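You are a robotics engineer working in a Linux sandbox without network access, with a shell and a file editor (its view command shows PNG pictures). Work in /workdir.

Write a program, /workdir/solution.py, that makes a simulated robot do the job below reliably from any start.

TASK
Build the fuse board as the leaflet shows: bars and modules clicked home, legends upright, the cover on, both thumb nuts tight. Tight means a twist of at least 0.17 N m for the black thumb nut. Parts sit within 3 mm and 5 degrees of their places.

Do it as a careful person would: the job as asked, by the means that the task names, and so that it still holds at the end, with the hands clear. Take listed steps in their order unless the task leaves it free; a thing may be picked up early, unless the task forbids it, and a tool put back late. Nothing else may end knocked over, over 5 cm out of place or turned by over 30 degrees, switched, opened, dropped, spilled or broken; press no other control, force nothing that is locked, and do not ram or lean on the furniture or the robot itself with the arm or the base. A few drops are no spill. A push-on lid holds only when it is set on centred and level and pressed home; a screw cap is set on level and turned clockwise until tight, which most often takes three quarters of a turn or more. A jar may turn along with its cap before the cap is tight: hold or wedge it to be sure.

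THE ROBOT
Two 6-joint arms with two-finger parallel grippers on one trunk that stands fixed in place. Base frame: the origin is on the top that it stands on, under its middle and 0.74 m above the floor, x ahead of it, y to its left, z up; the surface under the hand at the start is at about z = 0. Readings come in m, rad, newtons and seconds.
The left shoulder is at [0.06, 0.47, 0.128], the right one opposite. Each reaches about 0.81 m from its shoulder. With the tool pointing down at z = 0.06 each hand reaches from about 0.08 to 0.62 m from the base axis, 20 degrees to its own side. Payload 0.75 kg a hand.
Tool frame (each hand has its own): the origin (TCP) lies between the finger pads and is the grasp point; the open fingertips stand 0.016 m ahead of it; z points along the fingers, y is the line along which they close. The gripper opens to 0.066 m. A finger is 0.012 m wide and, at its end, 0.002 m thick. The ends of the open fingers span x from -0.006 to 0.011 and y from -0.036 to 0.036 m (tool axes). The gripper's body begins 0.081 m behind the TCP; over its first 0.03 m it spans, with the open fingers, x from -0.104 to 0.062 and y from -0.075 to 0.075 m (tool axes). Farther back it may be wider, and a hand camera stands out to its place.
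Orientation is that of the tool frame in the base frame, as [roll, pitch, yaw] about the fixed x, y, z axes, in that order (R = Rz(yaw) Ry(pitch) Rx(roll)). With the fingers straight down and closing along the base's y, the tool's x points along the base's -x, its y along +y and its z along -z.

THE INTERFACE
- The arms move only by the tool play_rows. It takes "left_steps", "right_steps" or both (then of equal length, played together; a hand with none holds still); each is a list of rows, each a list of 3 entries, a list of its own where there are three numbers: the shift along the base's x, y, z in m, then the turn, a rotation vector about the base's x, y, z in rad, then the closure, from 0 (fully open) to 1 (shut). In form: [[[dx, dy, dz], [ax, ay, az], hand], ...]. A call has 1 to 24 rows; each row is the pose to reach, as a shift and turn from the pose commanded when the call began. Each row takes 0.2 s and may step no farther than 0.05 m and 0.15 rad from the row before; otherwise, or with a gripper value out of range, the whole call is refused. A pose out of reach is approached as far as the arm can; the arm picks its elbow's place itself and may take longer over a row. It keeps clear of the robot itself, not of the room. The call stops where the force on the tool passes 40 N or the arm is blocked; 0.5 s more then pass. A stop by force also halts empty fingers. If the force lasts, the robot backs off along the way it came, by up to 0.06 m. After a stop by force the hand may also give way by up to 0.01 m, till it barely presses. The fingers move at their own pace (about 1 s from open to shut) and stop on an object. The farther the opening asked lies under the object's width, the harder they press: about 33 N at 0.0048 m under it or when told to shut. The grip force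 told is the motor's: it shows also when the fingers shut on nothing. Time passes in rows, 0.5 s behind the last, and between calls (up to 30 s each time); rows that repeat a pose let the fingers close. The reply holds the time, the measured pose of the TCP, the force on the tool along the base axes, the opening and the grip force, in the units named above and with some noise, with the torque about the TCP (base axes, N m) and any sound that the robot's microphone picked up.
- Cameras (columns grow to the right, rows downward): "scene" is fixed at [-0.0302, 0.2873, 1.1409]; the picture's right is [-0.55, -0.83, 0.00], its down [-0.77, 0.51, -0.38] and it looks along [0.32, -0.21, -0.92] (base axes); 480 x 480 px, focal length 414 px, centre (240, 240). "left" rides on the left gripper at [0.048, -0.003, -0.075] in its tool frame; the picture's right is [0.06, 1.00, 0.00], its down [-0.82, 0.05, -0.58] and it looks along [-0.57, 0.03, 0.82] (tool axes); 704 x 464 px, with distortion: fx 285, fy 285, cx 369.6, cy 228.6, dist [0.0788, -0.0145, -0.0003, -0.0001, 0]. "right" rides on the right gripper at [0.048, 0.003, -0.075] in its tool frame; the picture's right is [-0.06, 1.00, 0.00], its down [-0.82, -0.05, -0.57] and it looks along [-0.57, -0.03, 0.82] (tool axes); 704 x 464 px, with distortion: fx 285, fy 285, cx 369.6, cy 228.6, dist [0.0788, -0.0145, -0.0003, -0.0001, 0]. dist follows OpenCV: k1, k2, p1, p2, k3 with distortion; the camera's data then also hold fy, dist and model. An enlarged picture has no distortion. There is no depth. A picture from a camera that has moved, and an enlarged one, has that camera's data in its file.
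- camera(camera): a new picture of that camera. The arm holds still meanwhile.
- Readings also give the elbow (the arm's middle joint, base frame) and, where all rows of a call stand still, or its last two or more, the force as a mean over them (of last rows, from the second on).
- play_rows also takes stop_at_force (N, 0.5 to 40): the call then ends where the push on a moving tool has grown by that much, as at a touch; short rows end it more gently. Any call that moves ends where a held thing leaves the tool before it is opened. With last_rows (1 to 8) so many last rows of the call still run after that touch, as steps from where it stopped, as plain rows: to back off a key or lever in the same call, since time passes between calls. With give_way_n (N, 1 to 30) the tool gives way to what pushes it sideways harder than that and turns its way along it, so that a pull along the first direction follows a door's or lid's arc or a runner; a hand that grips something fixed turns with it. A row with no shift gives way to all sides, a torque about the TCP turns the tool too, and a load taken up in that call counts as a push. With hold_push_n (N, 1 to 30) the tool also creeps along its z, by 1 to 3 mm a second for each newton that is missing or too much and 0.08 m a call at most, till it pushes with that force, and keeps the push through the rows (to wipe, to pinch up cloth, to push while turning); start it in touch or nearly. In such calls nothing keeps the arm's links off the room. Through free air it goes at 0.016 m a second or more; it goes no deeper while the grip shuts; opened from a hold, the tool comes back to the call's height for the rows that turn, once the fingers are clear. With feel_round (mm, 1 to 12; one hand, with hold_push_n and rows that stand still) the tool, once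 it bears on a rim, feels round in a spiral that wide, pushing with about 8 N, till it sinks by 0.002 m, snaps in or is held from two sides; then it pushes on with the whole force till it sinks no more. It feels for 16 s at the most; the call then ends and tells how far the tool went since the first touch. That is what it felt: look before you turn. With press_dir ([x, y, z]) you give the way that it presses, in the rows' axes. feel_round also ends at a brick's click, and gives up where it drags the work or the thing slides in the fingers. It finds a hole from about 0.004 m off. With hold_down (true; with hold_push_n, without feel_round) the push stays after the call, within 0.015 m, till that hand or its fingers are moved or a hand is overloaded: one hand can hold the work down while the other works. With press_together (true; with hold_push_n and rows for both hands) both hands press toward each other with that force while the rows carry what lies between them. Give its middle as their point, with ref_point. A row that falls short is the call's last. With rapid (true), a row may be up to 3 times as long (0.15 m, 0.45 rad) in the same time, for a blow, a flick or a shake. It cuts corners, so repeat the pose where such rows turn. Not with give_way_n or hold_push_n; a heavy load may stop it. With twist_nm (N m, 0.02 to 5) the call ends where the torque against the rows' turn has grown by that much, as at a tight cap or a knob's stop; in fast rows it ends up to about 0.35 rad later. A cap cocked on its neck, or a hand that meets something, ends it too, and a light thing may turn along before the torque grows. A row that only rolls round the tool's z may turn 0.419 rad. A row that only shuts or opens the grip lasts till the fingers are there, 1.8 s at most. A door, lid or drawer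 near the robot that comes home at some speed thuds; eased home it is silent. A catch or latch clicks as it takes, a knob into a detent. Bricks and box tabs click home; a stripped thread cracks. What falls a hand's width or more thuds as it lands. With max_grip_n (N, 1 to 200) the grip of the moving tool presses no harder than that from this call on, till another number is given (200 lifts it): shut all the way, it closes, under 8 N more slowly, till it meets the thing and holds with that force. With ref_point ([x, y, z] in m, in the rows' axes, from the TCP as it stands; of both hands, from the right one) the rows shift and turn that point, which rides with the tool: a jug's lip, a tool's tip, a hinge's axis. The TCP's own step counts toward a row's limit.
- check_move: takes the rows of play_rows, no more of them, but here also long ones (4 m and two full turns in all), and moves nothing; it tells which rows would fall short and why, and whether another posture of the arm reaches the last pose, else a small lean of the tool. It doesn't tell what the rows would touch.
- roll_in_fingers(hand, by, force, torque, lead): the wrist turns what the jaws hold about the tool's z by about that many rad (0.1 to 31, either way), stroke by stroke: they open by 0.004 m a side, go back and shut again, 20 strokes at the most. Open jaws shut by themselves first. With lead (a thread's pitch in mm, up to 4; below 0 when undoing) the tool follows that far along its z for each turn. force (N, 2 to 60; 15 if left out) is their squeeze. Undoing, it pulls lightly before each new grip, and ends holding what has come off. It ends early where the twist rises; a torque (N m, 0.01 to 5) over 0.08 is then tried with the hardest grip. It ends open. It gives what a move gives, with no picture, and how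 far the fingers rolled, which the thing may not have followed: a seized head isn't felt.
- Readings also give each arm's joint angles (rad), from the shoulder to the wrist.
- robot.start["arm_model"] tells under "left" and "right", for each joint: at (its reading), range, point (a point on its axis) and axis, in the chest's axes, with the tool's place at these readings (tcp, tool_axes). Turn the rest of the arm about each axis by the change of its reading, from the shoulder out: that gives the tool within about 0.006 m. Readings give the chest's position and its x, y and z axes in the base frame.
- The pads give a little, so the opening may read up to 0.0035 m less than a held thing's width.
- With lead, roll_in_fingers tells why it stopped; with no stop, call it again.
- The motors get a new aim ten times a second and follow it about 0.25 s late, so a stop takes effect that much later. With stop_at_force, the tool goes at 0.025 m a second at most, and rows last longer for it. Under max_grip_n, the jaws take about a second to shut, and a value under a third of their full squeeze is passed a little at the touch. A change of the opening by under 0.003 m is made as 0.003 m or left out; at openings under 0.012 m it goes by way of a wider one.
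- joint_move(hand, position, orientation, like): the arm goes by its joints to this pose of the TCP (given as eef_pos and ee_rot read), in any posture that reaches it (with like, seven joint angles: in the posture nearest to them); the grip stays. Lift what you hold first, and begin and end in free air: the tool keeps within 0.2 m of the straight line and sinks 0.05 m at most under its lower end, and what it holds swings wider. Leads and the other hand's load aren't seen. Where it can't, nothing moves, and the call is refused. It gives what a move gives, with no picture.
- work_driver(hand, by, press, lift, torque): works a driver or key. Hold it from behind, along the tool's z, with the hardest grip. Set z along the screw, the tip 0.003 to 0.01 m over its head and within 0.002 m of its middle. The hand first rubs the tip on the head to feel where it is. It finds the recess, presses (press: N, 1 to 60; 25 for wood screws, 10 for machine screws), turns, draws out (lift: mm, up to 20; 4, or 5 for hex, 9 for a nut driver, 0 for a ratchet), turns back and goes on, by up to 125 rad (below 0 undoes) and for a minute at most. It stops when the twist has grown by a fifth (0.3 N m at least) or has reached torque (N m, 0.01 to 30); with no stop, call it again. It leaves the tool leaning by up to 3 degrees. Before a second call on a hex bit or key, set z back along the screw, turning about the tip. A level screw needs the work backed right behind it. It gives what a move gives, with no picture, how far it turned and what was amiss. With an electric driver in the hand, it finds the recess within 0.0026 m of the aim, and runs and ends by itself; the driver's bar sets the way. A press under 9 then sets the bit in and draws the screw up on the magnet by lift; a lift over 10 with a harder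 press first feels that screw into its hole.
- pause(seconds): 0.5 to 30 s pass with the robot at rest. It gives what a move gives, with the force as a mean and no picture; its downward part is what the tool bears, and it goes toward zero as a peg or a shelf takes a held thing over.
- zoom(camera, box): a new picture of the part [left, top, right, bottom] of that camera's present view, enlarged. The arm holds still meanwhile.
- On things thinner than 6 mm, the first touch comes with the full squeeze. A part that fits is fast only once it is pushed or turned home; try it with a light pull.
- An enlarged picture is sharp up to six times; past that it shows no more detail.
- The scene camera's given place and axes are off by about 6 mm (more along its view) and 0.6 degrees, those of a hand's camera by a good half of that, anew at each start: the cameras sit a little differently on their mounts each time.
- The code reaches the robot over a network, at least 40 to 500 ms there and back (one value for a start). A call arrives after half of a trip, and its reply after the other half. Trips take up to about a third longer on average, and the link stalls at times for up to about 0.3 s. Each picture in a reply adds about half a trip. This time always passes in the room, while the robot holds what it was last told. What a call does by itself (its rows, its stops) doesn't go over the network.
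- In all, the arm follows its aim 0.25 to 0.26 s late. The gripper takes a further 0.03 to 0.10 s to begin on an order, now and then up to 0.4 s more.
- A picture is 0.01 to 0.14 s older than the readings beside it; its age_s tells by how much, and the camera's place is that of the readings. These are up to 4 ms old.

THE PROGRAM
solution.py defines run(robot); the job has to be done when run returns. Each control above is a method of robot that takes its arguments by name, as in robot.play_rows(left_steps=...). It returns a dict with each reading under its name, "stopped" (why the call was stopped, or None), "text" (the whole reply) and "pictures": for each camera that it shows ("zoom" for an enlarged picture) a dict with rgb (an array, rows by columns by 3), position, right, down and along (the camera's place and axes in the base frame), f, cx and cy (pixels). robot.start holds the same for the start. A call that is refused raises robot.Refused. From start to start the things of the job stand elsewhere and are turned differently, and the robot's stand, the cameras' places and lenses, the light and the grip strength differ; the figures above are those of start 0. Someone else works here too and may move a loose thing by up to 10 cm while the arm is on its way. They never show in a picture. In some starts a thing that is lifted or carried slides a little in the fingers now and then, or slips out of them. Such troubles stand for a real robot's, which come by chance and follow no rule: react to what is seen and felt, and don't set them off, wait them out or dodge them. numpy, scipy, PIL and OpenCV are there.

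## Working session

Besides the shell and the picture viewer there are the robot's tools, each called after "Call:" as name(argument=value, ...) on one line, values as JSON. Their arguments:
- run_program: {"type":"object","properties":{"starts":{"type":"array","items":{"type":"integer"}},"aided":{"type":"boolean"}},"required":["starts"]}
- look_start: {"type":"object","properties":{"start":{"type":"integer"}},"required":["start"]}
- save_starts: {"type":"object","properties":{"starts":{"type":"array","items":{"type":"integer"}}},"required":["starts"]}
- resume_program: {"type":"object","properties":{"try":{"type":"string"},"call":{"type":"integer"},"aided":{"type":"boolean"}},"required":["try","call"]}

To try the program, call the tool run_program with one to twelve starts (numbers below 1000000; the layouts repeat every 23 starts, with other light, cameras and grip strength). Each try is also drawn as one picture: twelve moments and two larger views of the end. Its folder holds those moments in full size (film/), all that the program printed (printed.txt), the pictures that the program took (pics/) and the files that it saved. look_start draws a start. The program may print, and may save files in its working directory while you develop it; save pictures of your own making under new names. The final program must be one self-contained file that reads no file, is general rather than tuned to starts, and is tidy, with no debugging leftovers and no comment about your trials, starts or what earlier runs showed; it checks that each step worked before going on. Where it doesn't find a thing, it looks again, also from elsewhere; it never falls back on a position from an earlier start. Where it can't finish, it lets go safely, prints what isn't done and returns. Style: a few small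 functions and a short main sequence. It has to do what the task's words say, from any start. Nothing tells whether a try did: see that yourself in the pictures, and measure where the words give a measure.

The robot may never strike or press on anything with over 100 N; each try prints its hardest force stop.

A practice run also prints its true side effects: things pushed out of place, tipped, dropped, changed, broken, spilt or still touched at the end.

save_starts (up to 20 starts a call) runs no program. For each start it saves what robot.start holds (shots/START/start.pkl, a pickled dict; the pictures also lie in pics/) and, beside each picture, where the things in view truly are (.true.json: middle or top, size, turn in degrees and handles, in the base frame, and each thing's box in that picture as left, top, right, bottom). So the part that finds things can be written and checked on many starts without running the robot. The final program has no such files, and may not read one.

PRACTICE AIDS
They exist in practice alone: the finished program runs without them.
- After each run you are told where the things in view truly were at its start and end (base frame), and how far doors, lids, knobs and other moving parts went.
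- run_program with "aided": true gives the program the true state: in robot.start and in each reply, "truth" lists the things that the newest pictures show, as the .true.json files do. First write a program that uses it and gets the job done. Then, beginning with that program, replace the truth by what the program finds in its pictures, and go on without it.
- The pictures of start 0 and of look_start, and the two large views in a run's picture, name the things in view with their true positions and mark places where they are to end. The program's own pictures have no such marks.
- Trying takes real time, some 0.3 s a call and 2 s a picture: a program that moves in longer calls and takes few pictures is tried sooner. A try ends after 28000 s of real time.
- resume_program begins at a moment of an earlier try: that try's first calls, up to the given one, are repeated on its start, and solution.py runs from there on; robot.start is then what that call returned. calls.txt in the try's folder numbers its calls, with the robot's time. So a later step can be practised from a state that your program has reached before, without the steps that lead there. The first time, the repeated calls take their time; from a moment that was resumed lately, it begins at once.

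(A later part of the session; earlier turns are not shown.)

```bash
cd /workdir; ls -la . src runs; wc -l src/*.py *.py
```

```text
.:
total 328
drwxr-xr-x  8 agent agent  4096 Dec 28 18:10 .
drwxr-xr-x 22 root  root   4096 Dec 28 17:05 ..
-rw-r--r--  1 agent agent 11656 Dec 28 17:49 boxcams.pkl
-rw-r--r--  1 agent agent 13095 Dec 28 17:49 boxcams2.pkl
-rw-r--r--  1 agent agent 13032 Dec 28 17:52 boxcams3.pkl
-rw-r--r--  1 agent agent 83273 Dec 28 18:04 cal9.pkl
-rw-r--r--  1 agent agent  1530 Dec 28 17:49 dev1.py
-rw-r--r--  1 agent agent  7847 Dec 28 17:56 dev2.py
-rw-r--r--  1 agent agent   619 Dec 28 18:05 dev3.py
-rw-r--r--  1 agent agent   804 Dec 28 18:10 dev4.py
-rw-r--r--  1 agent agent  4320 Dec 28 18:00 exp.py
-rw-r--r--  1 agent agent  4649 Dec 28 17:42 explib.py
-rw-r--r--  1 agent agent  8457 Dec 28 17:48 models0.py
-rw-r--r--  1 agent agent  1100 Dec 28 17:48 par.pkl
-rw-r--r--  1 agent agent  2570 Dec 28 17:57 par4.pkl
-rw-r--r--  1 agent agent  2904 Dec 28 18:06 par5.pkl
-rw-r--r--  1 agent agent  5292 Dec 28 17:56 parts0.pkl
drwxr-xr-x  2 agent agent  4096 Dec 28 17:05 pics
drwxr-xr-x  9 agent agent  4096 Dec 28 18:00 runs
drwxr-xr-x 25 agent agent  4096 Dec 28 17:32 shots
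-rw-r--r--  1 agent agent  8969 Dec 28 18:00 solution.py
drwxr-xr-x  2 agent agent  4096 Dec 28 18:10 src
drwxr-xr-x  3 agent agent  4096 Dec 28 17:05 start0
-rw-r--r--  1 agent agent   647 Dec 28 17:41 t1.py
-rw-r--r--  1 agent agent  1144 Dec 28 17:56 t10.py
-rw-r--r--  1 agent agent   723 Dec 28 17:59 t11.py
-rw-r--r--  1 agent agent  1132 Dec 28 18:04 t12.py
-rw-r--r--  1 agent agent  1619 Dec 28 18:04 t13.py
-rw-r--r--  1 agent agent  1523 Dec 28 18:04 t14.py
-rw-r--r--  1 agent agent  1137 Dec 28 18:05 t15.py
-rw-r--r--  1 agent agent  2661 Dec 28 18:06 t16.py
-rw-r--r--  1 agent agent  1409 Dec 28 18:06 t17.py
-rw-r--r--  1 agent agent  1074 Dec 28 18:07 t18.py
-rw-r--r--  1 agent agent  1417 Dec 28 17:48 t2.py
-rw-r--r--  1 agent agent  1075 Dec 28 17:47 t3.py
-rw-r--r--  1 agent agent   724 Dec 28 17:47 t4.py
-rw-r--r--  1 agent agent   879 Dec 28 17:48 t5.py
-rw-r--r--  1 agent agent   700 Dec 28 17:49 t6.py
-rw-r--r--  1 agent agent  1312 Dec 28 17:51 t7.py
-rw-r--r--  1 agent agent   407 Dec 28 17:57 t8.py
-rw-r--r--  1 agent agent  2448 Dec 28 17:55 t9.py
-rw-r--r--  1 agent agent  1544 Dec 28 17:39 tools.py
drwxr-xr-x  2 agent agent  4096 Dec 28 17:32 v
-rw-r--r--  1 agent agent  8996 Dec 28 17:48 vis0.py

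runs:
total 36
drwxr-xr-x 9 agent agent 4096 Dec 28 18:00 .
drwxr-xr-x 8 agent agent 4096 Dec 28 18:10 ..
drwxr-xr-x 4 agent agent 4096 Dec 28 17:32 003_start0
drwxr-xr-x 4 agent agent 4096 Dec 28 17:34 004_start13
drwxr-xr-x 4 agent agent 4096 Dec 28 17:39 005_start20
drwxr-xr-x 4 agent agent 4096 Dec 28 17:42 006_start13
drwxr-xr-x 4 agent agent 4096 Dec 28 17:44 007_start13
drwxr-xr-x 4 agent agent 4096 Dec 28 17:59 008_start13
drwxr-xr-x 4 agent agent 4096 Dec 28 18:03 009_start13

src:
total 36
drwxr-xr-x 2 agent agent 4096 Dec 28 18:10 .
drwxr-xr-x 8 agent agent 4096 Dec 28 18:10 ..
-rw-r--r-- 1 agent agent 1784 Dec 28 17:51 a_head.py
-rw-r--r-- 1 agent agent 3330 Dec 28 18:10 b_shape.py
-rw-r--r-- 1 agent agent 5382 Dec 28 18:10 c_models.py
-rw-r--r-- 1 agent agent 8996 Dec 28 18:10 d_vision.py
   66 src/a_head.py
   60 src/b_shape.py
   83 src/c_models.py
  164 src/d_vision.py
   30 dev1.py
   99 dev2.py
   11 dev3.py
   12 dev4.py
   61 exp.py
   82 explib.py
  125 models0.py
  143 solution.py
   11 t1.py
   19 t10.py
   14 t11.py
   15 t12.py
   25 t13.py
   25 t14.py
   18 t15.py
   37 t16.py
   19 t17.py
   18 t18.py
   21 t2.py
   18 t3.py
   10 t4.py
   16 t5.py
    9 t6.py
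   20 t7.py
    5 t8.py
   27 t9.py
   30 tools.py
  151 vis0.py
 1444 total
```

```bash
cd /workdir; cat src/a_head.py src/b_shape.py src/c_models.py
```

```text
"""Builds the fuse board: grommets, bars, busbar, modules, cover and thumb nuts.

Every thing has a model of convex pieces whose edges are fitted to the pictures. The box is the
yardstick: the arms and the cameras are calibrated against it, and each part is steered by sight.
"""
import itertools
from functools import lru_cache

import cv2
import numpy as np
from scipy.ndimage import gaussian_filter1d
from scipy.spatial import ConvexHull
from scipy.spatial.transform import Rotation

MM, DEG = 1e-3, np.pi / 180
X, Y, Z = np.eye(3)


# ---------------------------------------------------------------- poses

def rot(vector):
    return cv2.Rodrigues(np.asarray(vector, float))[0]


def turn_of(T):
    return Rotation.from_matrix(T[..., :3, :3]).as_rotvec()


def pose(p=(0, 0, 0), R=np.eye(3)):
    T = np.eye(4)
    T[:3, :3], T[:3, 3] = R, p
    return T


def inv(T):
    return pose(-T[:3, :3].T @ T[:3, 3], T[:3, :3].T)


def apply(T, points):
    return points @ T[:3, :3].T + T[:3, 3]


def moved(T, step):
    """T shifted by step[:3] and turned about its own origin by step[3:], both in the outer axes."""
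    return pose(T[:3, 3] + step[:3], rot(step[3:]) @ T[:3, :3])


def shifted(T, shift):
    return pose(T[:3, 3] + shift, T[:3, :3])


def gap(A, B):
    """The step that moves pose A to pose B."""
    return np.r_[B[:3, 3] - A[:3, 3], turn_of(B[:3, :3] @ A[:3, :3].T)]


def apart(A, B):
    """Distance and angle between two poses."""
    return np.linalg.norm(gap(A, B).reshape(2, 3), axis=1)


def spread(shift_mm, turn_deg, axes=np.eye(3)):
    """Covariance of a pose from its standard deviations along and about the given axes."""
    A = np.kron(np.eye(2), axes[:3, :3]) * np.r_[np.ones(3) * shift_mm * MM, np.ones(3) * turn_deg * DEG]
    return A @ A.T


# ---------------------------------------------------------------- models

COLOURS = dict(white=(1, 1, 1), mat=(.42, .49, .45), wood=(.95, .8, .6), black=(.26, .26, .26), blue=(.24, .4, .72),
               green=(.28, .6, .32), red=(.92, .28, .24), yellow=(1, .84, .2), purple=(.55, .3, .7),
               orange=(1.05, .58, .3), brass=(.85, .68, .38), grey=(.7, .7, .7), copper=(.85, .5, .3),
               hole=(.1, .1, .1), screw=(.35, .35, .35), steel=(.8, .8, .8), paper=(.8, .8, .8), unknown=(.5, .5, .5))
PAINT = {name: k for k, name in enumerate(COLOURS)}
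LOG_COLOUR = np.log(np.array(list(COLOURS.values())) + .08)
TO_TINT = np.array([[1, 1, 1], [3, 0, -3], [-2, 4, -2]]).T / 3


class Shape:
    """Convex pieces, given as (corners in mm, colour), with points along their edges.

    An edge between faces whose normals agree better than crease shows only as a silhouette.
    """

    def __init__(self, pieces, step=3, crease=.85):
        self.crease = crease
        self.corners = [np.asarray(c, float) * MM for c, _ in pieces]
        self.paint = np.array([PAINT[colour] for _, colour in pieces])
        planes, edges = [], []
        for k, corners in enumerate(self.corners):
            hull = ConvexHull(corners)
            eq = hull.equations
            planes.append(eq[np.unique(eq.round(5) + 0., axis=0, return_index=True)[1]])
            for (i, m), j in np.ndenumerate(hull.neighbors):
                if j > i and eq[i, :3] @ eq[j, :3] < .9999:
                    ia, ib = np.delete(hull.simplices[i], m)
                    a, b = corners[ia], corners[ib]
                    n = max(1, round(np.linalg.norm(b - a) / step / MM))
                    edges += [[*(a + (b - a) * t), *(b - a) / n, *eq[i, :3], *eq[j, :3], k, ia, ib, t]
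                              for t in (np.arange(n) + .5) / n]
        self.planes, self.first = np.vstack(planes), np.cumsum([0] + [len(p) for p in planes[:-1]])
        edges = np.array(edges)
        P, n1, n2 = edges[:, :3], edges[:, 6:9], edges[:, 9:12]
        a, b, c = (self.paint_at(P + n * .1 * MM) for n in (2 * n1 - n2, 2 * n2 - n1, n1 + n2))
        flush = (c < 0) & (np.maximum(a, b) == self.paint[edges[:, 12].astype(int)])
        self.edges = edges[~flush & (np.minimum(a, b) < 0)]
        every = np.vstack(self.corners)
        self.low, self.high = every.min(0), every.max(0)
        self.middle, self.radius = (self.low + self.high) / 2, np.linalg.norm(self.high - self.low) / 2

    def outside(self, points):
        """How far the points lie outside each piece."""
        return np.maximum.reduceat(points @ self.planes[:, :3].T + self.planes[:, 3], self.first, axis=1)

    def paint_at(self, points):
        d = self.outside(points)
        return np.where(d.min(1) < 0, self.paint[d.argmin(1)], -1)

    def cast(self, origin, rays):
        """Distance along each ray to the shape, and the paint that it meets."""
        slope = (self.planes[:, :3] @ rays.T).astype(np.float32) + np.float32(1e-12)
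        t = -(self.planes[:, :3] @ origin + self.planes[:, 3]).astype(np.float32)[:, None] / slope
        enter = np.maximum.reduceat(np.where(slope < 0, t, 0), self.first)
        enter[enter >= np.minimum.reduceat(np.where(slope > 0, t, np.inf), self.first)] = np.inf
        return enter.min(0), self.paint[enter.argmin(0)]


def block(x0, x1, y0, y1, z0, z1):
    return np.array(list(itertools.product((x0, x1), (y0, y1), (z0, z1))), float)


def disc(x, y, radius, z0, z1, sides=12):
    turns = np.arange(sides) * 2 * np.pi / sides
    return np.array([[x + radius * np.cos(a), y + radius * np.sin(a), z] for a in turns for z in (z0, z1)])


def loft(*sections):
    """The corners of a piece with the given level sections, each as x0, x1, y0, y1, z."""
    return np.array([[x, y, z] for x0, x1, y0, y1, z in sections for x in (x0, x1) for y in (y0, y1)], float)


def mirrored(axis, *pieces):
    return [(corners * (1 - flip * axis), colour) for corners, colour in pieces for flip in (0, 2)]


def socket(x, colour):
    walls = mirrored(Y, (loft((-41.5, 41.5, 7.5, 10.5, 3), (-41.5, 41.5, 7.5, 10.5, 6.5), (-41.5, 41.5, 9, 10.5, 8)), colour))
    walls += mirrored(X, (loft((38.5, 41.5, -10.5, 10.5, 3), (38.5, 41.5, -10.5, 10.5, 6.5), (40, 41.5, -10.5, 10.5, 8)), colour))
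    return [(corners + [x, 61, 0], colour) for corners, _ in walls]


def box_shape():
    jaws = mirrored(Y, (loft((80, 90.6, 3.6, 6.6, 3), (80, 90.6, 3.6, 6.6, 13.5), (80, 90.6, 5.1, 6.6, 15)), "black"))
    clip = jaws + [(loft((90.6, 94.6, -6.6, 6.6, 3), (90.6, 94.6, -6.6, 6.6, 13.5), (92.1, 94.6, -6.6, 6.6, 15)), "black")]
    half = [(block(132, 135, -92, 92, 3, 29), "white"), (block(43.1, 76.9, 92, 95, 7, 29), "white"),
            (block(103.1, 135, 92, 95, 7, 29), "white"), (disc(112, -70, 5, 3, 60.5), "white"),
            (disc(112, -70, 3, 60.5, 74), "steel"), *((corners - 52 * Y, colour) for corners, colour in clip),
            (loft((108.5, 118, -16, 16, 15), (108.5, 118, -16, 16, 26), (111, 118, -16, 16, 28)), "black"),
            *mirrored(Y, (block(112.6, 146.5, 95.9, 106.5, 0, 6), "wood"), (block(135.9, 146.5, 72.6, 95.9, 0, 6), "wood"))]
    return Shape([(block(-135, 135, -95, 95, 0, 3), "white"), (block(-135, 135, -95, -92, 3, 29), "white"),
                  (block(-135, 135, 92, 95, 3, 7), "white"), (block(-16.9, 16.9, 92, 95, 7, 29), "white"),
                  (block(-119.6, 119.6, -11.5, 11.5, 3, 13), "steel"),
                  *mirrored(Y, (block(-119.6, 119.6, 11.5, 17.5, 14, 15), "steel")),
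                  *mirrored(X, *half), *socket(-58, "blue"), *socket(58, "green")])


def module_shape(colour, ways):
    w, lever = 9 * ways - .25, 9 * ways - 2.6
    pieces = [(block(-w, w, -41, 41, 6, 50), "white"), (block(-w, w, -22.5, 22.5, 50, 68), colour),
              *mirrored(Y, (loft((1.5 - w, w - 1.5, 19.5, 41, 0), (-w, w, 18, 41, 1.5), (-w, w, 18, 41, 6)), "white"))]
    if colour != "grey":
        pieces += [(block(-lever, lever, -14, -7, 68, 76), "white" if colour == "black" else "black")]
        pieces += [(disc(x, y, 3.5, 50, 50.2, 8), "screw") for x in ((0,), (-9, 9))[ways - 1] for y in (-32, 32)]
    return Shape(pieces)


def bar_shape(colour):
    return Shape([(loft((-37, 37, -6, 6, 0), (-38, 38, -7, 7, 1), (-38, 38, -7, 7, 16)), colour),
                  (block(-34, 34, -4.2, 4.2, 16, 24), "brass")])


def fingers(opening, grow=0.):
    """Both fingers in the tool frame, each larger by grow on its free sides."""
    def piece(*sections):
        return loft(*((x0 - grow, x1 + grow, y0, y1 + grow, z) for x0, x1, y0, y1, z in sections)) + opening / MM / 2 * Y
    return mirrored(Y, (piece((-1, 9.3, 0, 1.3, 16 + grow / 2), (-9.7, 15, 2, 15.4, -14)), "black"),
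                    (piece((-9.7, 15, 2, 15.4, -14), (-22, 21, 4, 27, -40)), "black"),
                    (piece((-24, 26, 4, 27, -40), (-28, 30, 5, 30, -54), (-22, 22, 5, 30, -80)), "black"))


PALM = [(corners, "black") for corners in (block(-24, 24, -79, 79, -110, -76), block(-45, 36, -24, 24, -142, -78),
                                           block(20, 65, -14, 14, -99, -69), block(-107, -45, -27, 27, -145, -91),
                                           block(-40, 40, -40, 40, -232, -135))]
FINGERTIPS = Shape(fingers(66 * MM)[:2], 1, crease=-1)
BOX = box_shape()
MAT = Shape([(block(-450, 450, -114, 209.5, -9, -.3), "wood"), (block(-444, 444, -108, 203.5, -.3, 0), "mat")], 10)
TABLE = Shape([(block(-900, 700, -400, 500, -30, -9), "wood")], 500)
LEAFLET = Shape([(loft((-212, 212, 220, 400, -9), (-212, 212, 358, 364, 256)), "paper")], 500)
TRUNK = Shape([(disc(0, 0, 52, 0, 70), "black"), (disc(0, 0, 30, 0, 900), "black"),
               *mirrored(Y, (disc(60, 470, 105, 0, 40), "black"), (disc(60, 470, 65, 0, 170), "black"))], 500)
GROMMET = Shape([*mirrored(Y, (loft((-17, 17, 3, 6, 0), (-17, 17, 2, 6, 2), (-17, 17, 2, 6, 25)), "black")),
                 (block(-12.5, 12.5, -2, 2, 4, 24.5), "hole"), (block(-12.5, 12.5, -2, 2, 24.5, 25), "black")], 2)
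BUSBAR = Shape([(block(-90, 90, -3, 3, 0, 24), "orange"),
                *((block(x - 2.8, x + 2.8, 3, 22, 0, 1.5), "copper") for x in range(-72, 73, 18))])
COVER = Shape([*mirrored(Y, (block(-135, 135, 92, 95, 0, 32), "white"), (block(-135, 135, 23, 95, 32, 35), "white"),
                         (block(-112, 112, 23, 26, 35, 47.5), "white")),
               *mirrored(X, (block(132, 135, -92, 92, 0, 32), "white"), (block(109, 135, -23, 23, 32, 35), "white"),
                         (block(109, 112, -23, 23, 35, 47.5), "white"), (disc(112, -70, 4.2, 35, 35.2), "hole"))])
NUT = Shape([(disc(0, 0, 12.6, 4, 16), "black"), (disc(0, 0, 8, 0, 4), "black"), (disc(0, 0, 3.3, 16, 16.2), "hole")], 2)
```

```bash
cd /workdir; cat src/d_vision.py dev4.py tools.py explib.py
```

```text
# ---------------------------------------------------------------- vision

class View:
    """A picture without distortion, with the pose T of its camera."""

    def __init__(self, picture):
        rgb, self.f = picture["rgb"], picture["f"]
        self.centre = np.array([picture["cx"], picture["cy"]]) - .5
        self.free = np.ones(rgb.shape[:2], np.uint8)
        if "dist" in picture:
            K = np.array([[self.f, 0, self.centre[0]], [0, self.f, self.centre[1]], [0, 0, 1]])
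            maps = cv2.initUndistortRectifyMap(K, np.array(picture["dist"]), None, K, rgb.shape[1::-1], cv2.CV_32FC1)
            rgb = cv2.remap(rgb, *maps, cv2.INTER_CUBIC, borderMode=cv2.BORDER_REPLICATE)
            self.free = cv2.remap(self.free, *maps, cv2.INTER_NEAREST)
        self.free[:2] = self.free[-2:] = self.free[:, :2] = self.free[:, -2:] = 0
        self.rgb, self.image = rgb, cv2.GaussianBlur(rgb.astype(np.float32), (0, 0), .7) + 14
        axes = np.array([picture["right"], picture["down"], picture["along"]]).T
        self.T = pose(picture["position"], Rotation.from_matrix(axes).as_matrix())

    def pixels(self, in_camera):
        return in_camera[..., :2] / np.maximum(in_camera[..., 2:], 1e-3) * self.f + self.centre

    def project(self, points):
        return self.pixels(apply(inv(self.T), points))

    def rays(self, uv):
        rays = np.c_[(uv - self.centre) / self.f, np.ones(len(uv))] @ self.T[:3, :3].T
        return rays / np.linalg.norm(rays, axis=1, keepdims=True)

    def sees(self, uv):
        u, v = np.clip(uv.round(), 0, np.array(self.free.shape[::-1]) - 1).astype(int).T
        return self.free[v, u].T > 0

    def colours(self, uv):
        uv = uv.astype(np.float32)
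        return cv2.remap(self.image, uv[..., 0], uv[..., 1], cv2.INTER_LINEAR, borderMode=cv2.BORDER_REPLICATE)

    def hide(self, hulls):
        """Masks the convex hulls of these sets of points, given in the camera's frame."""
        for points in hulls:
            if points[:, 2].min() > 2 * MM:
                cv2.fillConvexPoly(self.free, cv2.convexHull(self.pixels(points).clip(-9e3, 9e3).astype(np.int32)), 0)


def cast(origin, rays, things):
    """Distance, paint and index of what each ray meets first among things, a list of (shape, pose)."""
    far, paint, index = np.full(len(rays), np.inf), np.full(len(rays), PAINT["unknown"]), np.full(len(rays), -1)
    for k, (shape, T) in enumerate(things):
        to = apply(T, shape.middle) - origin
        near = np.flatnonzero(to @ to - np.maximum(rays @ to, 0) ** 2 < shape.radius ** 2)
        if len(near):
            t, p = shape.cast(apply(inv(T), origin), rays[near] @ T[:3, :3])
            first = t < far[near]
            far[near[first]], paint[near[first]], index[near[first]] = t[first], p[first], k
    return far, paint, index


def outline(view, things, others, most=700):
    """The edge points of things that the view shows: place, pixel, normal, length and the expected contrast."""
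    eye, rows = view.T[:3, 3], []
    for shape, T in things:
        P, t, n1, n2 = apply(T, shape.edges[:, :3]), *(shape.edges[:, k:k + 3] @ T[:3, :3].T for k in (3, 6, 9))
        front1, front2 = ((P - eye) * n1).sum(1) < 0, ((P - eye) * n2).sum(1) < 0
        shown = np.where((n1 * n2).sum(1) > shape.crease, front1 != front2, front1 | front2)
        shown &= ((P - eye) @ view.T[:3, 2] > .02) & view.sees(view.project(P))
        rows.append(np.c_[P, t, np.arange(len(P))][shown])
    rows = np.vstack(rows)
    stride = max(1, len(rows) / most)
    P, t, ids = np.split(rows[np.arange(0, len(rows) - .5, stride).astype(int)], [3, 6], axis=1)
    uv = view.project(P)
    along = view.project(P + t / 2) - view.project(P - t / 2)
    length = np.linalg.norm(along, axis=1) + 1e-9
    normal = along[:, ::-1] * [-1, 1] / length[:, None]
    far, paint, _ = cast(eye, view.rays(np.vstack([uv, uv - 1.5 * normal, uv + 1.5 * normal])), things + others)
    keep = far[:len(P)] > np.linalg.norm(P - eye, axis=1) - .6 * MM
    _, before, after = paint.reshape(3, -1)
    contrast = (LOG_COLOUR[after] - LOG_COLOUR[before]) @ TO_TINT
    contrast[np.maximum(before, after) >= PAINT["steel"]] = 0
    return [a[keep] for a in (P, uv, normal, length, contrast, length * stride, ids[:, 0].astype(int))]


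def edge_peaks(view, uv, normal, length, contrast, reach):
    """Strength and offset of the fitting edges met along each normal, in cells of half a pixel."""
    offsets = np.arange(-2 * reach - 2, 2 * reach + 3) / 2
    along = normal[:, ::-1] * [1, -1] * np.minimum(length, 12)[:, None]
    line = uv[:, None] + normal[:, None] * offsets[:, None]
    profile = sum(view.colours(line + a * along[:, None]) for a in (-.33, 0, .33))
    level = gaussian_filter1d(profile, 8, axis=1)[:, 1:-1]
    change = (profile[:, 2:] - profile[:, :-2]) / level @ TO_TINT
    size, expected = np.linalg.norm(change, axis=2), np.linalg.norm(contrast, axis=1, keepdims=True)
    agree = np.einsum("nkc,nc->nk", change, contrast) / (size * expected + 1e-9)
    sure = np.clip(expected / .2 - 1, 0, 1)
    strength = size ** 2 / (size ** 2 + (.035 + .05 * expected) ** 2) * (sure * agree.clip(0) ** 3 + (1 - sure) * .5)
    rise = np.linalg.norm(profile[:, 2:] - profile[:, :-2], axis=2)
    a, b, c = rise[:, :-2], rise[:, 1:-1], rise[:, 2:]
    peaks = strength[:, 1:-1] * ((b >= a) & (b > c)) * view.sees(line[:, 2:-2])
    return peaks, offsets[2:-2] + np.clip((a - c) / np.minimum(a - 2 * b + c, -1e-6), -1, 1) / 4, .5 + sure[:, 0] / 2


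def gather(views, things, others, pivot, cov):
    """Edge evidence for things in all views, and how each edge point moves as the things move about the pivot."""
    found = [(view, *outline(view, things, others)) for view in views]
    found = [f for f in found if len(f[1])]
    if not found:
        return None
    J = []
    for view, P, uv, normal, *_ in found:
        C = apply(inv(view.T), P)
        g = np.c_[normal, -(normal * C[:, :2]).sum(1) / C[:, 2]] * view.f / C[:, 2:] @ view.T[:3, :3].T
        J.append(np.c_[g, np.cross(P - pivot, g)])
    J = np.vstack(J)
    scatter = np.percentile(np.sqrt(((J @ cov) * J).sum(1)), 80)
    reach = int(np.clip(2.5 * scatter + 4, 4, 60))
    peaks, offsets, trust = map(np.concatenate, zip(*(edge_peaks(f[0], *f[2:6], reach) for f in found)))
    weight = np.concatenate([np.minimum(f[6], 20) for f in found]) * trust / 20
    return J, peaks, offsets, weight, scatter


def best_step(J, peaks, offsets, weight, scatter, doubt, mean, cov):
    """The step that lays the edge points on the picture's edges: many guesses, sharpened and thinned out in turn."""
    prior, rows, middle = np.linalg.inv(cov), np.arange(len(J)), peaks.shape[1] // 2
    guesses = np.random.default_rng(0).normal(size=(int(min(40 * scatter ** 2, 3000)), 6)) @ np.linalg.cholesky(doubt).T
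    steps, pairs = np.vstack([np.zeros(6), guesses]), (J[:, :, None] * J[:, None]).reshape(-1, 36)
    for blur, keep in ((4, 100), (2.5, 40), (1.5, 16), (.9, 6), (.6, 3)):
        if blur > max(scatter, .9):
            continue
        near, pull = (gaussian_filter1d(a, 2 * blur, axis=1, mode="constant") * 5 * blur for a in (peaks, peaks * offsets))
        near[:, 0] = near[:, -1] = 0
        for k in range(6):
            cells = np.clip(np.rint(2 * steps @ J.T) + middle, 0, 2 * middle).astype(int)
            support = near[rows, cells]
            w = weight * support / (support + .3)
            score = np.log1p(support / .3) @ weight - ((steps - mean) @ prior * (steps - mean)).sum(1) / 2
            order = np.argsort(-score)[:keep]
            steps, cells, support, w, score = (a[order] for a in (steps, cells, support, w, score))
            information = (w @ pairs).reshape(-1, 6, 6) / (.6 * blur) ** 2 + prior
            if k < 5:
                aim = (w * pull[rows, cells] / (support + 1e-6)) @ J / (.6 * blur) ** 2 + prior @ mean
                steps = np.linalg.solve(information, aim[..., None])[..., 0]
    return steps[0], np.linalg.inv(information[0]), w[0].sum() / weight.sum()


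def fit(views, things, others, T, cov, rounds=3):
    """Moves frame T, and the things with it, onto the views' edges. Gives its pose, covariance and the share matched."""
    now, doubt, share = T, cov, 0
    for k in range(rounds):
        doubt = 4 * doubt + cov / 30 ** k if k else cov
        evidence = gather(views, [(s, now @ inv(T) @ P) for s, P in things], others, now[:3, 3], doubt)
        if evidence is None:
            return T, cov, 0
        step, doubt, share = best_step(*evidence, doubt, gap(now, T), cov)
        now = moved(now, step)
    return now, doubt, share


def place_camera(views, things, others, frame, cov):
    """Corrects the pose of views taken from one spot; cov is the doubt in a frame that rides with the camera."""
    found, doubt, share = fit(views, things, others, frame, cov)
    back = frame @ inv(found)
    for view in views:
        view.T = back @ view.T
    return back @ frame, doubt, share

from tools import *
import time
for f in sorted(glob.glob('/workdir/src/[a-y]_*.py')): exec(compile(open(f).read(),f,'exec'))
np.set_printoptions(linewidth=200,suppress=True,precision=2)
def draw(v,things,others=[],scale=1,g=.7,crop=None,col=(255,0,255),a=None):
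    if a is None: a=cv2.resize(gam(v.rgb,g),None,fx=scale,fy=scale,interpolation=cv2.INTER_CUBIC)
    if things:
        P,uv,n,L,c,*_=outline(v,things,others,9999); t=np.c_[n[:,1],-n[:,0]]*np.minimum(L,30)[:,None]*.25
        for p,q in zip(uv-t,uv+t): cv2.line(a,tuple(np.int32(((p+.5)*scale-.5)*16)),tuple(np.int32(((q+.5)*scale-.5)*16)),col,1,cv2.LINE_AA,4)
    if crop is not None: a=a[max(0,int(crop[1]*scale)):int(crop[3]*scale),max(0,int(crop[0]*scale)):int(crop[2]*scale)]
    return np.ascontiguousarray(a)
U=np.repeat([MM,DEG],3)
import pickle, json, numpy as np, cv2
from PIL import Image
def start(n): return pickle.load(open(f'/workdir/shots/{n}/start.pkl','rb'))
def grid(ims, cols, path, scale=1):
    h=max(i.shape[0] for i in ims); w=max(i.shape[1] for i in ims)
    rows=(len(ims)+cols-1)//cols
    G=np.zeros((rows*h,cols*w,3),np.uint8)
    for k,i in enumerate(ims):
        if i.ndim==2: i=np.dstack([i]*3)
        G[k//cols*h:k//cols*h+i.shape[0],k%cols*w:k%cols*w+i.shape[1]]=i
    if scale!=1: G=cv2.resize(G,None,fx=scale,fy=scale,interpolation=cv2.INTER_AREA if scale<1 else cv2.INTER_CUBIC)
    Image.fromarray(G).save(path)
import glob
def im(p): return np.array(Image.open(p).convert('RGB'))
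def rd(n): return sorted(glob.glob(f'/workdir/runs/{n:03d}_*'))[0]
def pics(n): return sorted(glob.glob(rd(n)+'/pics/*.png'))
from scipy.spatial.transform import Rotation as Rot
def load(n):
    """list of (name, pic dict with rgb, state) of the pictures a run took"""
    L=pickle.load(open(rd(n)+'/log.pkl','rb'))
    P=[p for p in pics(n) if not p.split('/')[-1].startswith('000')]
    out=[];i=0
    for l in L:
        for c,d in l['pics'].items():
            p=P[i]; i+=1; assert c in p,(c,p)
            d=dict(d); d['rgb']=im(p); d['id']=int(p.split('/')[-1][:3]); d['cam']=l['args'].get('camera'); d['kind']=c; d['state']=l['state']; d['n']=l['n']; out.append(d)
    return out
def gam(a,g=.6): return np.clip(255*(a/255.)**g,0,255).astype(np.uint8)
def lab(a,t):
    a=np.ascontiguousarray(a); cv2.putText(a,str(t),(5,25),0,.8,(255,255,0),2); return a
import numpy as np, time, pickle
from scipy.spatial.transform import Rotation as Rot
DOWN=np.diag([-1.,1,-1])
def Rz(a): return Rot.from_euler('z',a,degrees=True).as_matrix()
def Ry(a): return Rot.from_euler('y',a,degrees=True).as_matrix()
def Rx(a): return Rot.from_euler('x',a,degrees=True).as_matrix()
class X:
    def __init__(s,robot):
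        s.robot=robot; s.r=robot.start; s.g={'left':0,'right':0}; s.log=[]; s.n=0
    def call(s,name,**k):
        r=getattr(s.robot,name)(**k); s.n+=1
        if 'left_eef_pos' in r: s.r=r
        s.log.append(dict(n=s.n,name=name,args=k,r={a:b for a,b in r.items() if a!='pictures'},pics={c:{a:b for a,b in p.items() if a!='rgb'} for c,p in r['pictures'].items()},state={a:b for a,b in s.r.items() if a not in('pictures','truth')}))
        return r
    def pose(s,h): return np.array(s.r[h+'_eef_pos']),Rot.from_euler('xyz',s.r[h+'_ee_rot']).as_matrix()
    def rel(s,h,d,w=(0,0,0),g=None,step=0.04,**k):
        d=np.array(d,float); w=np.array(w,float)
        if g is not None: s.g[h]=g
        n=max(1,int(np.ceil(max(np.linalg.norm(d)/step,np.linalg.norm(w)/0.14))))
        m=int(np.ceil(n/24)); n=int(np.ceil(n/m))
        for _ in range(m):
            r=s.call('play_rows',**{h+'_steps':[[list(d*i/n/m),list(w*i/n/m),s.g[h]] for i in range(1,n+1)]},**k)
            if r['stopped']: print('stopped',r['stopped']); break
        return r
    def go(s,h,p,R,g=None,**k):
        p0,R0=s.pose(h)
        r=s.rel(h,np.array(p)-p0,Rot.from_matrix(R@R0.T).as_rotvec(),g,**k)
        p1,R1=s.pose(h)
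        print(s.n,'go',h,np.round(p,3),'err',np.round((p1-p)*1000,1),np.round(np.degrees(Rot.from_matrix(R1@R.T).as_rotvec()),1),r[h+'_contact_force'],'t',r['t'])
        return r
    def cam(s,c): return s.call('camera',camera=c)
    def zoom(s,c,box): return s.call('zoom',camera=c,box=box)
    def save(s): pickle.dump(s.log,open('log.pkl','wb'))
def rz(a): c,s=np.cos(a),np.sin(a); return np.array([[c,-s,0],[s,c,0],[0,0,1]])
def ry(a): c,s=np.cos(a),np.sin(a); return np.array([[c,0,s],[0,1,0],[-s,0,c]])
def rx(a): c,s=np.cos(a),np.sin(a); return np.array([[1,0,0],[0,c,-s],[0,s,c]])
MT=np.array([[0,0,1.],[0,1,0],[-1,0,0]])
SH={'left':np.array([.06,.47,.128]),'right':np.array([.06,-.47,.128])}
def qof(h,j):
    j=np.array(j)[[0,1,3,4,5,6]]
    return j*([-1,1,1,-1,1,-1] if h=='left' else 1)
def fk(h,q):
    A=rz(q[0]); B=A@ry(q[1]); C=B@ry(q[2]-np.pi/2); R=C@rx(q[3])@ry(q[4])@rx(q[5])@MT
    return SH[h]+B@[.05955,0,.3]+C@[.3,0,0]+R[:,2]*.1997,R
def ik(h,p,R):
    w=p-R[:,2]*.1997-SH[h]; r=np.hypot(w[0],w[1]); d=np.linalg.norm(w); a=np.hypot(.05955,.3); b=.3
    if d>a+b-0.004: return None
    q1=np.arctan2(w[1],w[0]); el=np.arctan2(w[2],r)+np.arccos((a*a+d*d-b*b)/(2*a*d))
    q2=np.arctan2(.3,.05955)-el
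    f=np.arctan2(-(w[2]-a*np.sin(el)),r-a*np.cos(el)); q3=f-q2+np.pi/2
    W=(rz(q1)@ry(f)).T@R@MT.T
    q5=np.arccos(np.clip(W[0,0],-1,1)); q4=np.arctan2(W[1,0],-W[2,0]); q6=np.arctan2(W[0,1],W[0,2])
    return np.array([q1,q2,q3,q4,q5,q6])
CAM={'left':np.array([.048,-.003,-.075]),'right':np.array([.048,.003,-.075])}
def jgo(x,h,p,R,g=None,**k):
    q1=ik(h,np.array(p),R)
    if q1 is None or abs(q1[5])>3.0 or q1[4]>2.15: print('unreachable',h,p,q1); return False
    if g is not None: x.g[h]=g
    q0=qof(h,x.r[h+'_joint angles']); P=[fk(h,q0+(q1-q0)*t) for t in np.linspace(0,1,101)]
    keep=[0]
    for i in range(1,101):
        a=P[keep[-1]]
        if i==100 or np.linalg.norm(P[i+1][0]-a[0])>.045 or Rot.from_matrix(P[i+1][1]@a[1].T).magnitude()>.14: keep.append(i)
    while len(keep)>1:
        a=P[keep[0]]; ch=keep[1:21]; keep=keep[len(ch):]
        r=x.call('play_rows',**{h+'_steps':[[list(P[i][0]-a[0]),list(Rot.from_matrix(P[i][1]@a[1].T).as_rotvec()),x.g[h]] for i in ch]})
        if r['stopped']: print('stopped',r['stopped']); return False
    p1,R1=x.pose(h)
    0 and print(x.n,'jgo',h,np.round(p,3),'err',np.round((p1-p)*1000,1),np.round(np.degrees(Rot.from_matrix(R1@R.T).as_rotvec()),1),r[h+'_contact_force'],'t',r['t'])
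    return True
def zoom_at(x,c,pic,pt,size):
    d=np.array(pt)-pic['position']; z=d@pic['along']; u=pic['cx']+pic['f']*d@pic['right']/z; v=pic['cy']+pic['f']*d@pic['down']/z
    H,W=pic['rgb'].shape[:2]; w=min(size*pic['f']/z/2,W/2); hh=w*H/W
    u=np.clip(u,w,W-w); v=np.clip(v,hh,H-hh)
    return x.zoom(c,[int(u-w),int(v-hh),int(u+w),int(v+hh)])
def view(x,h,pt,yaw,tilt,dist,size,ang=15):
    R=Rz(yaw)@Ry(-tilt)@DOWN
    ray=R@np.array([-np.sin(np.radians(ang)),0,np.cos(np.radians(ang))])
    p=np.array(pt)-ray*dist-R@CAM[h]
    if jgo(x,h,p,R):
        r=x.cam(h)
        if size: zoom_at(x,h,r['pictures'][h],pt,size)
```

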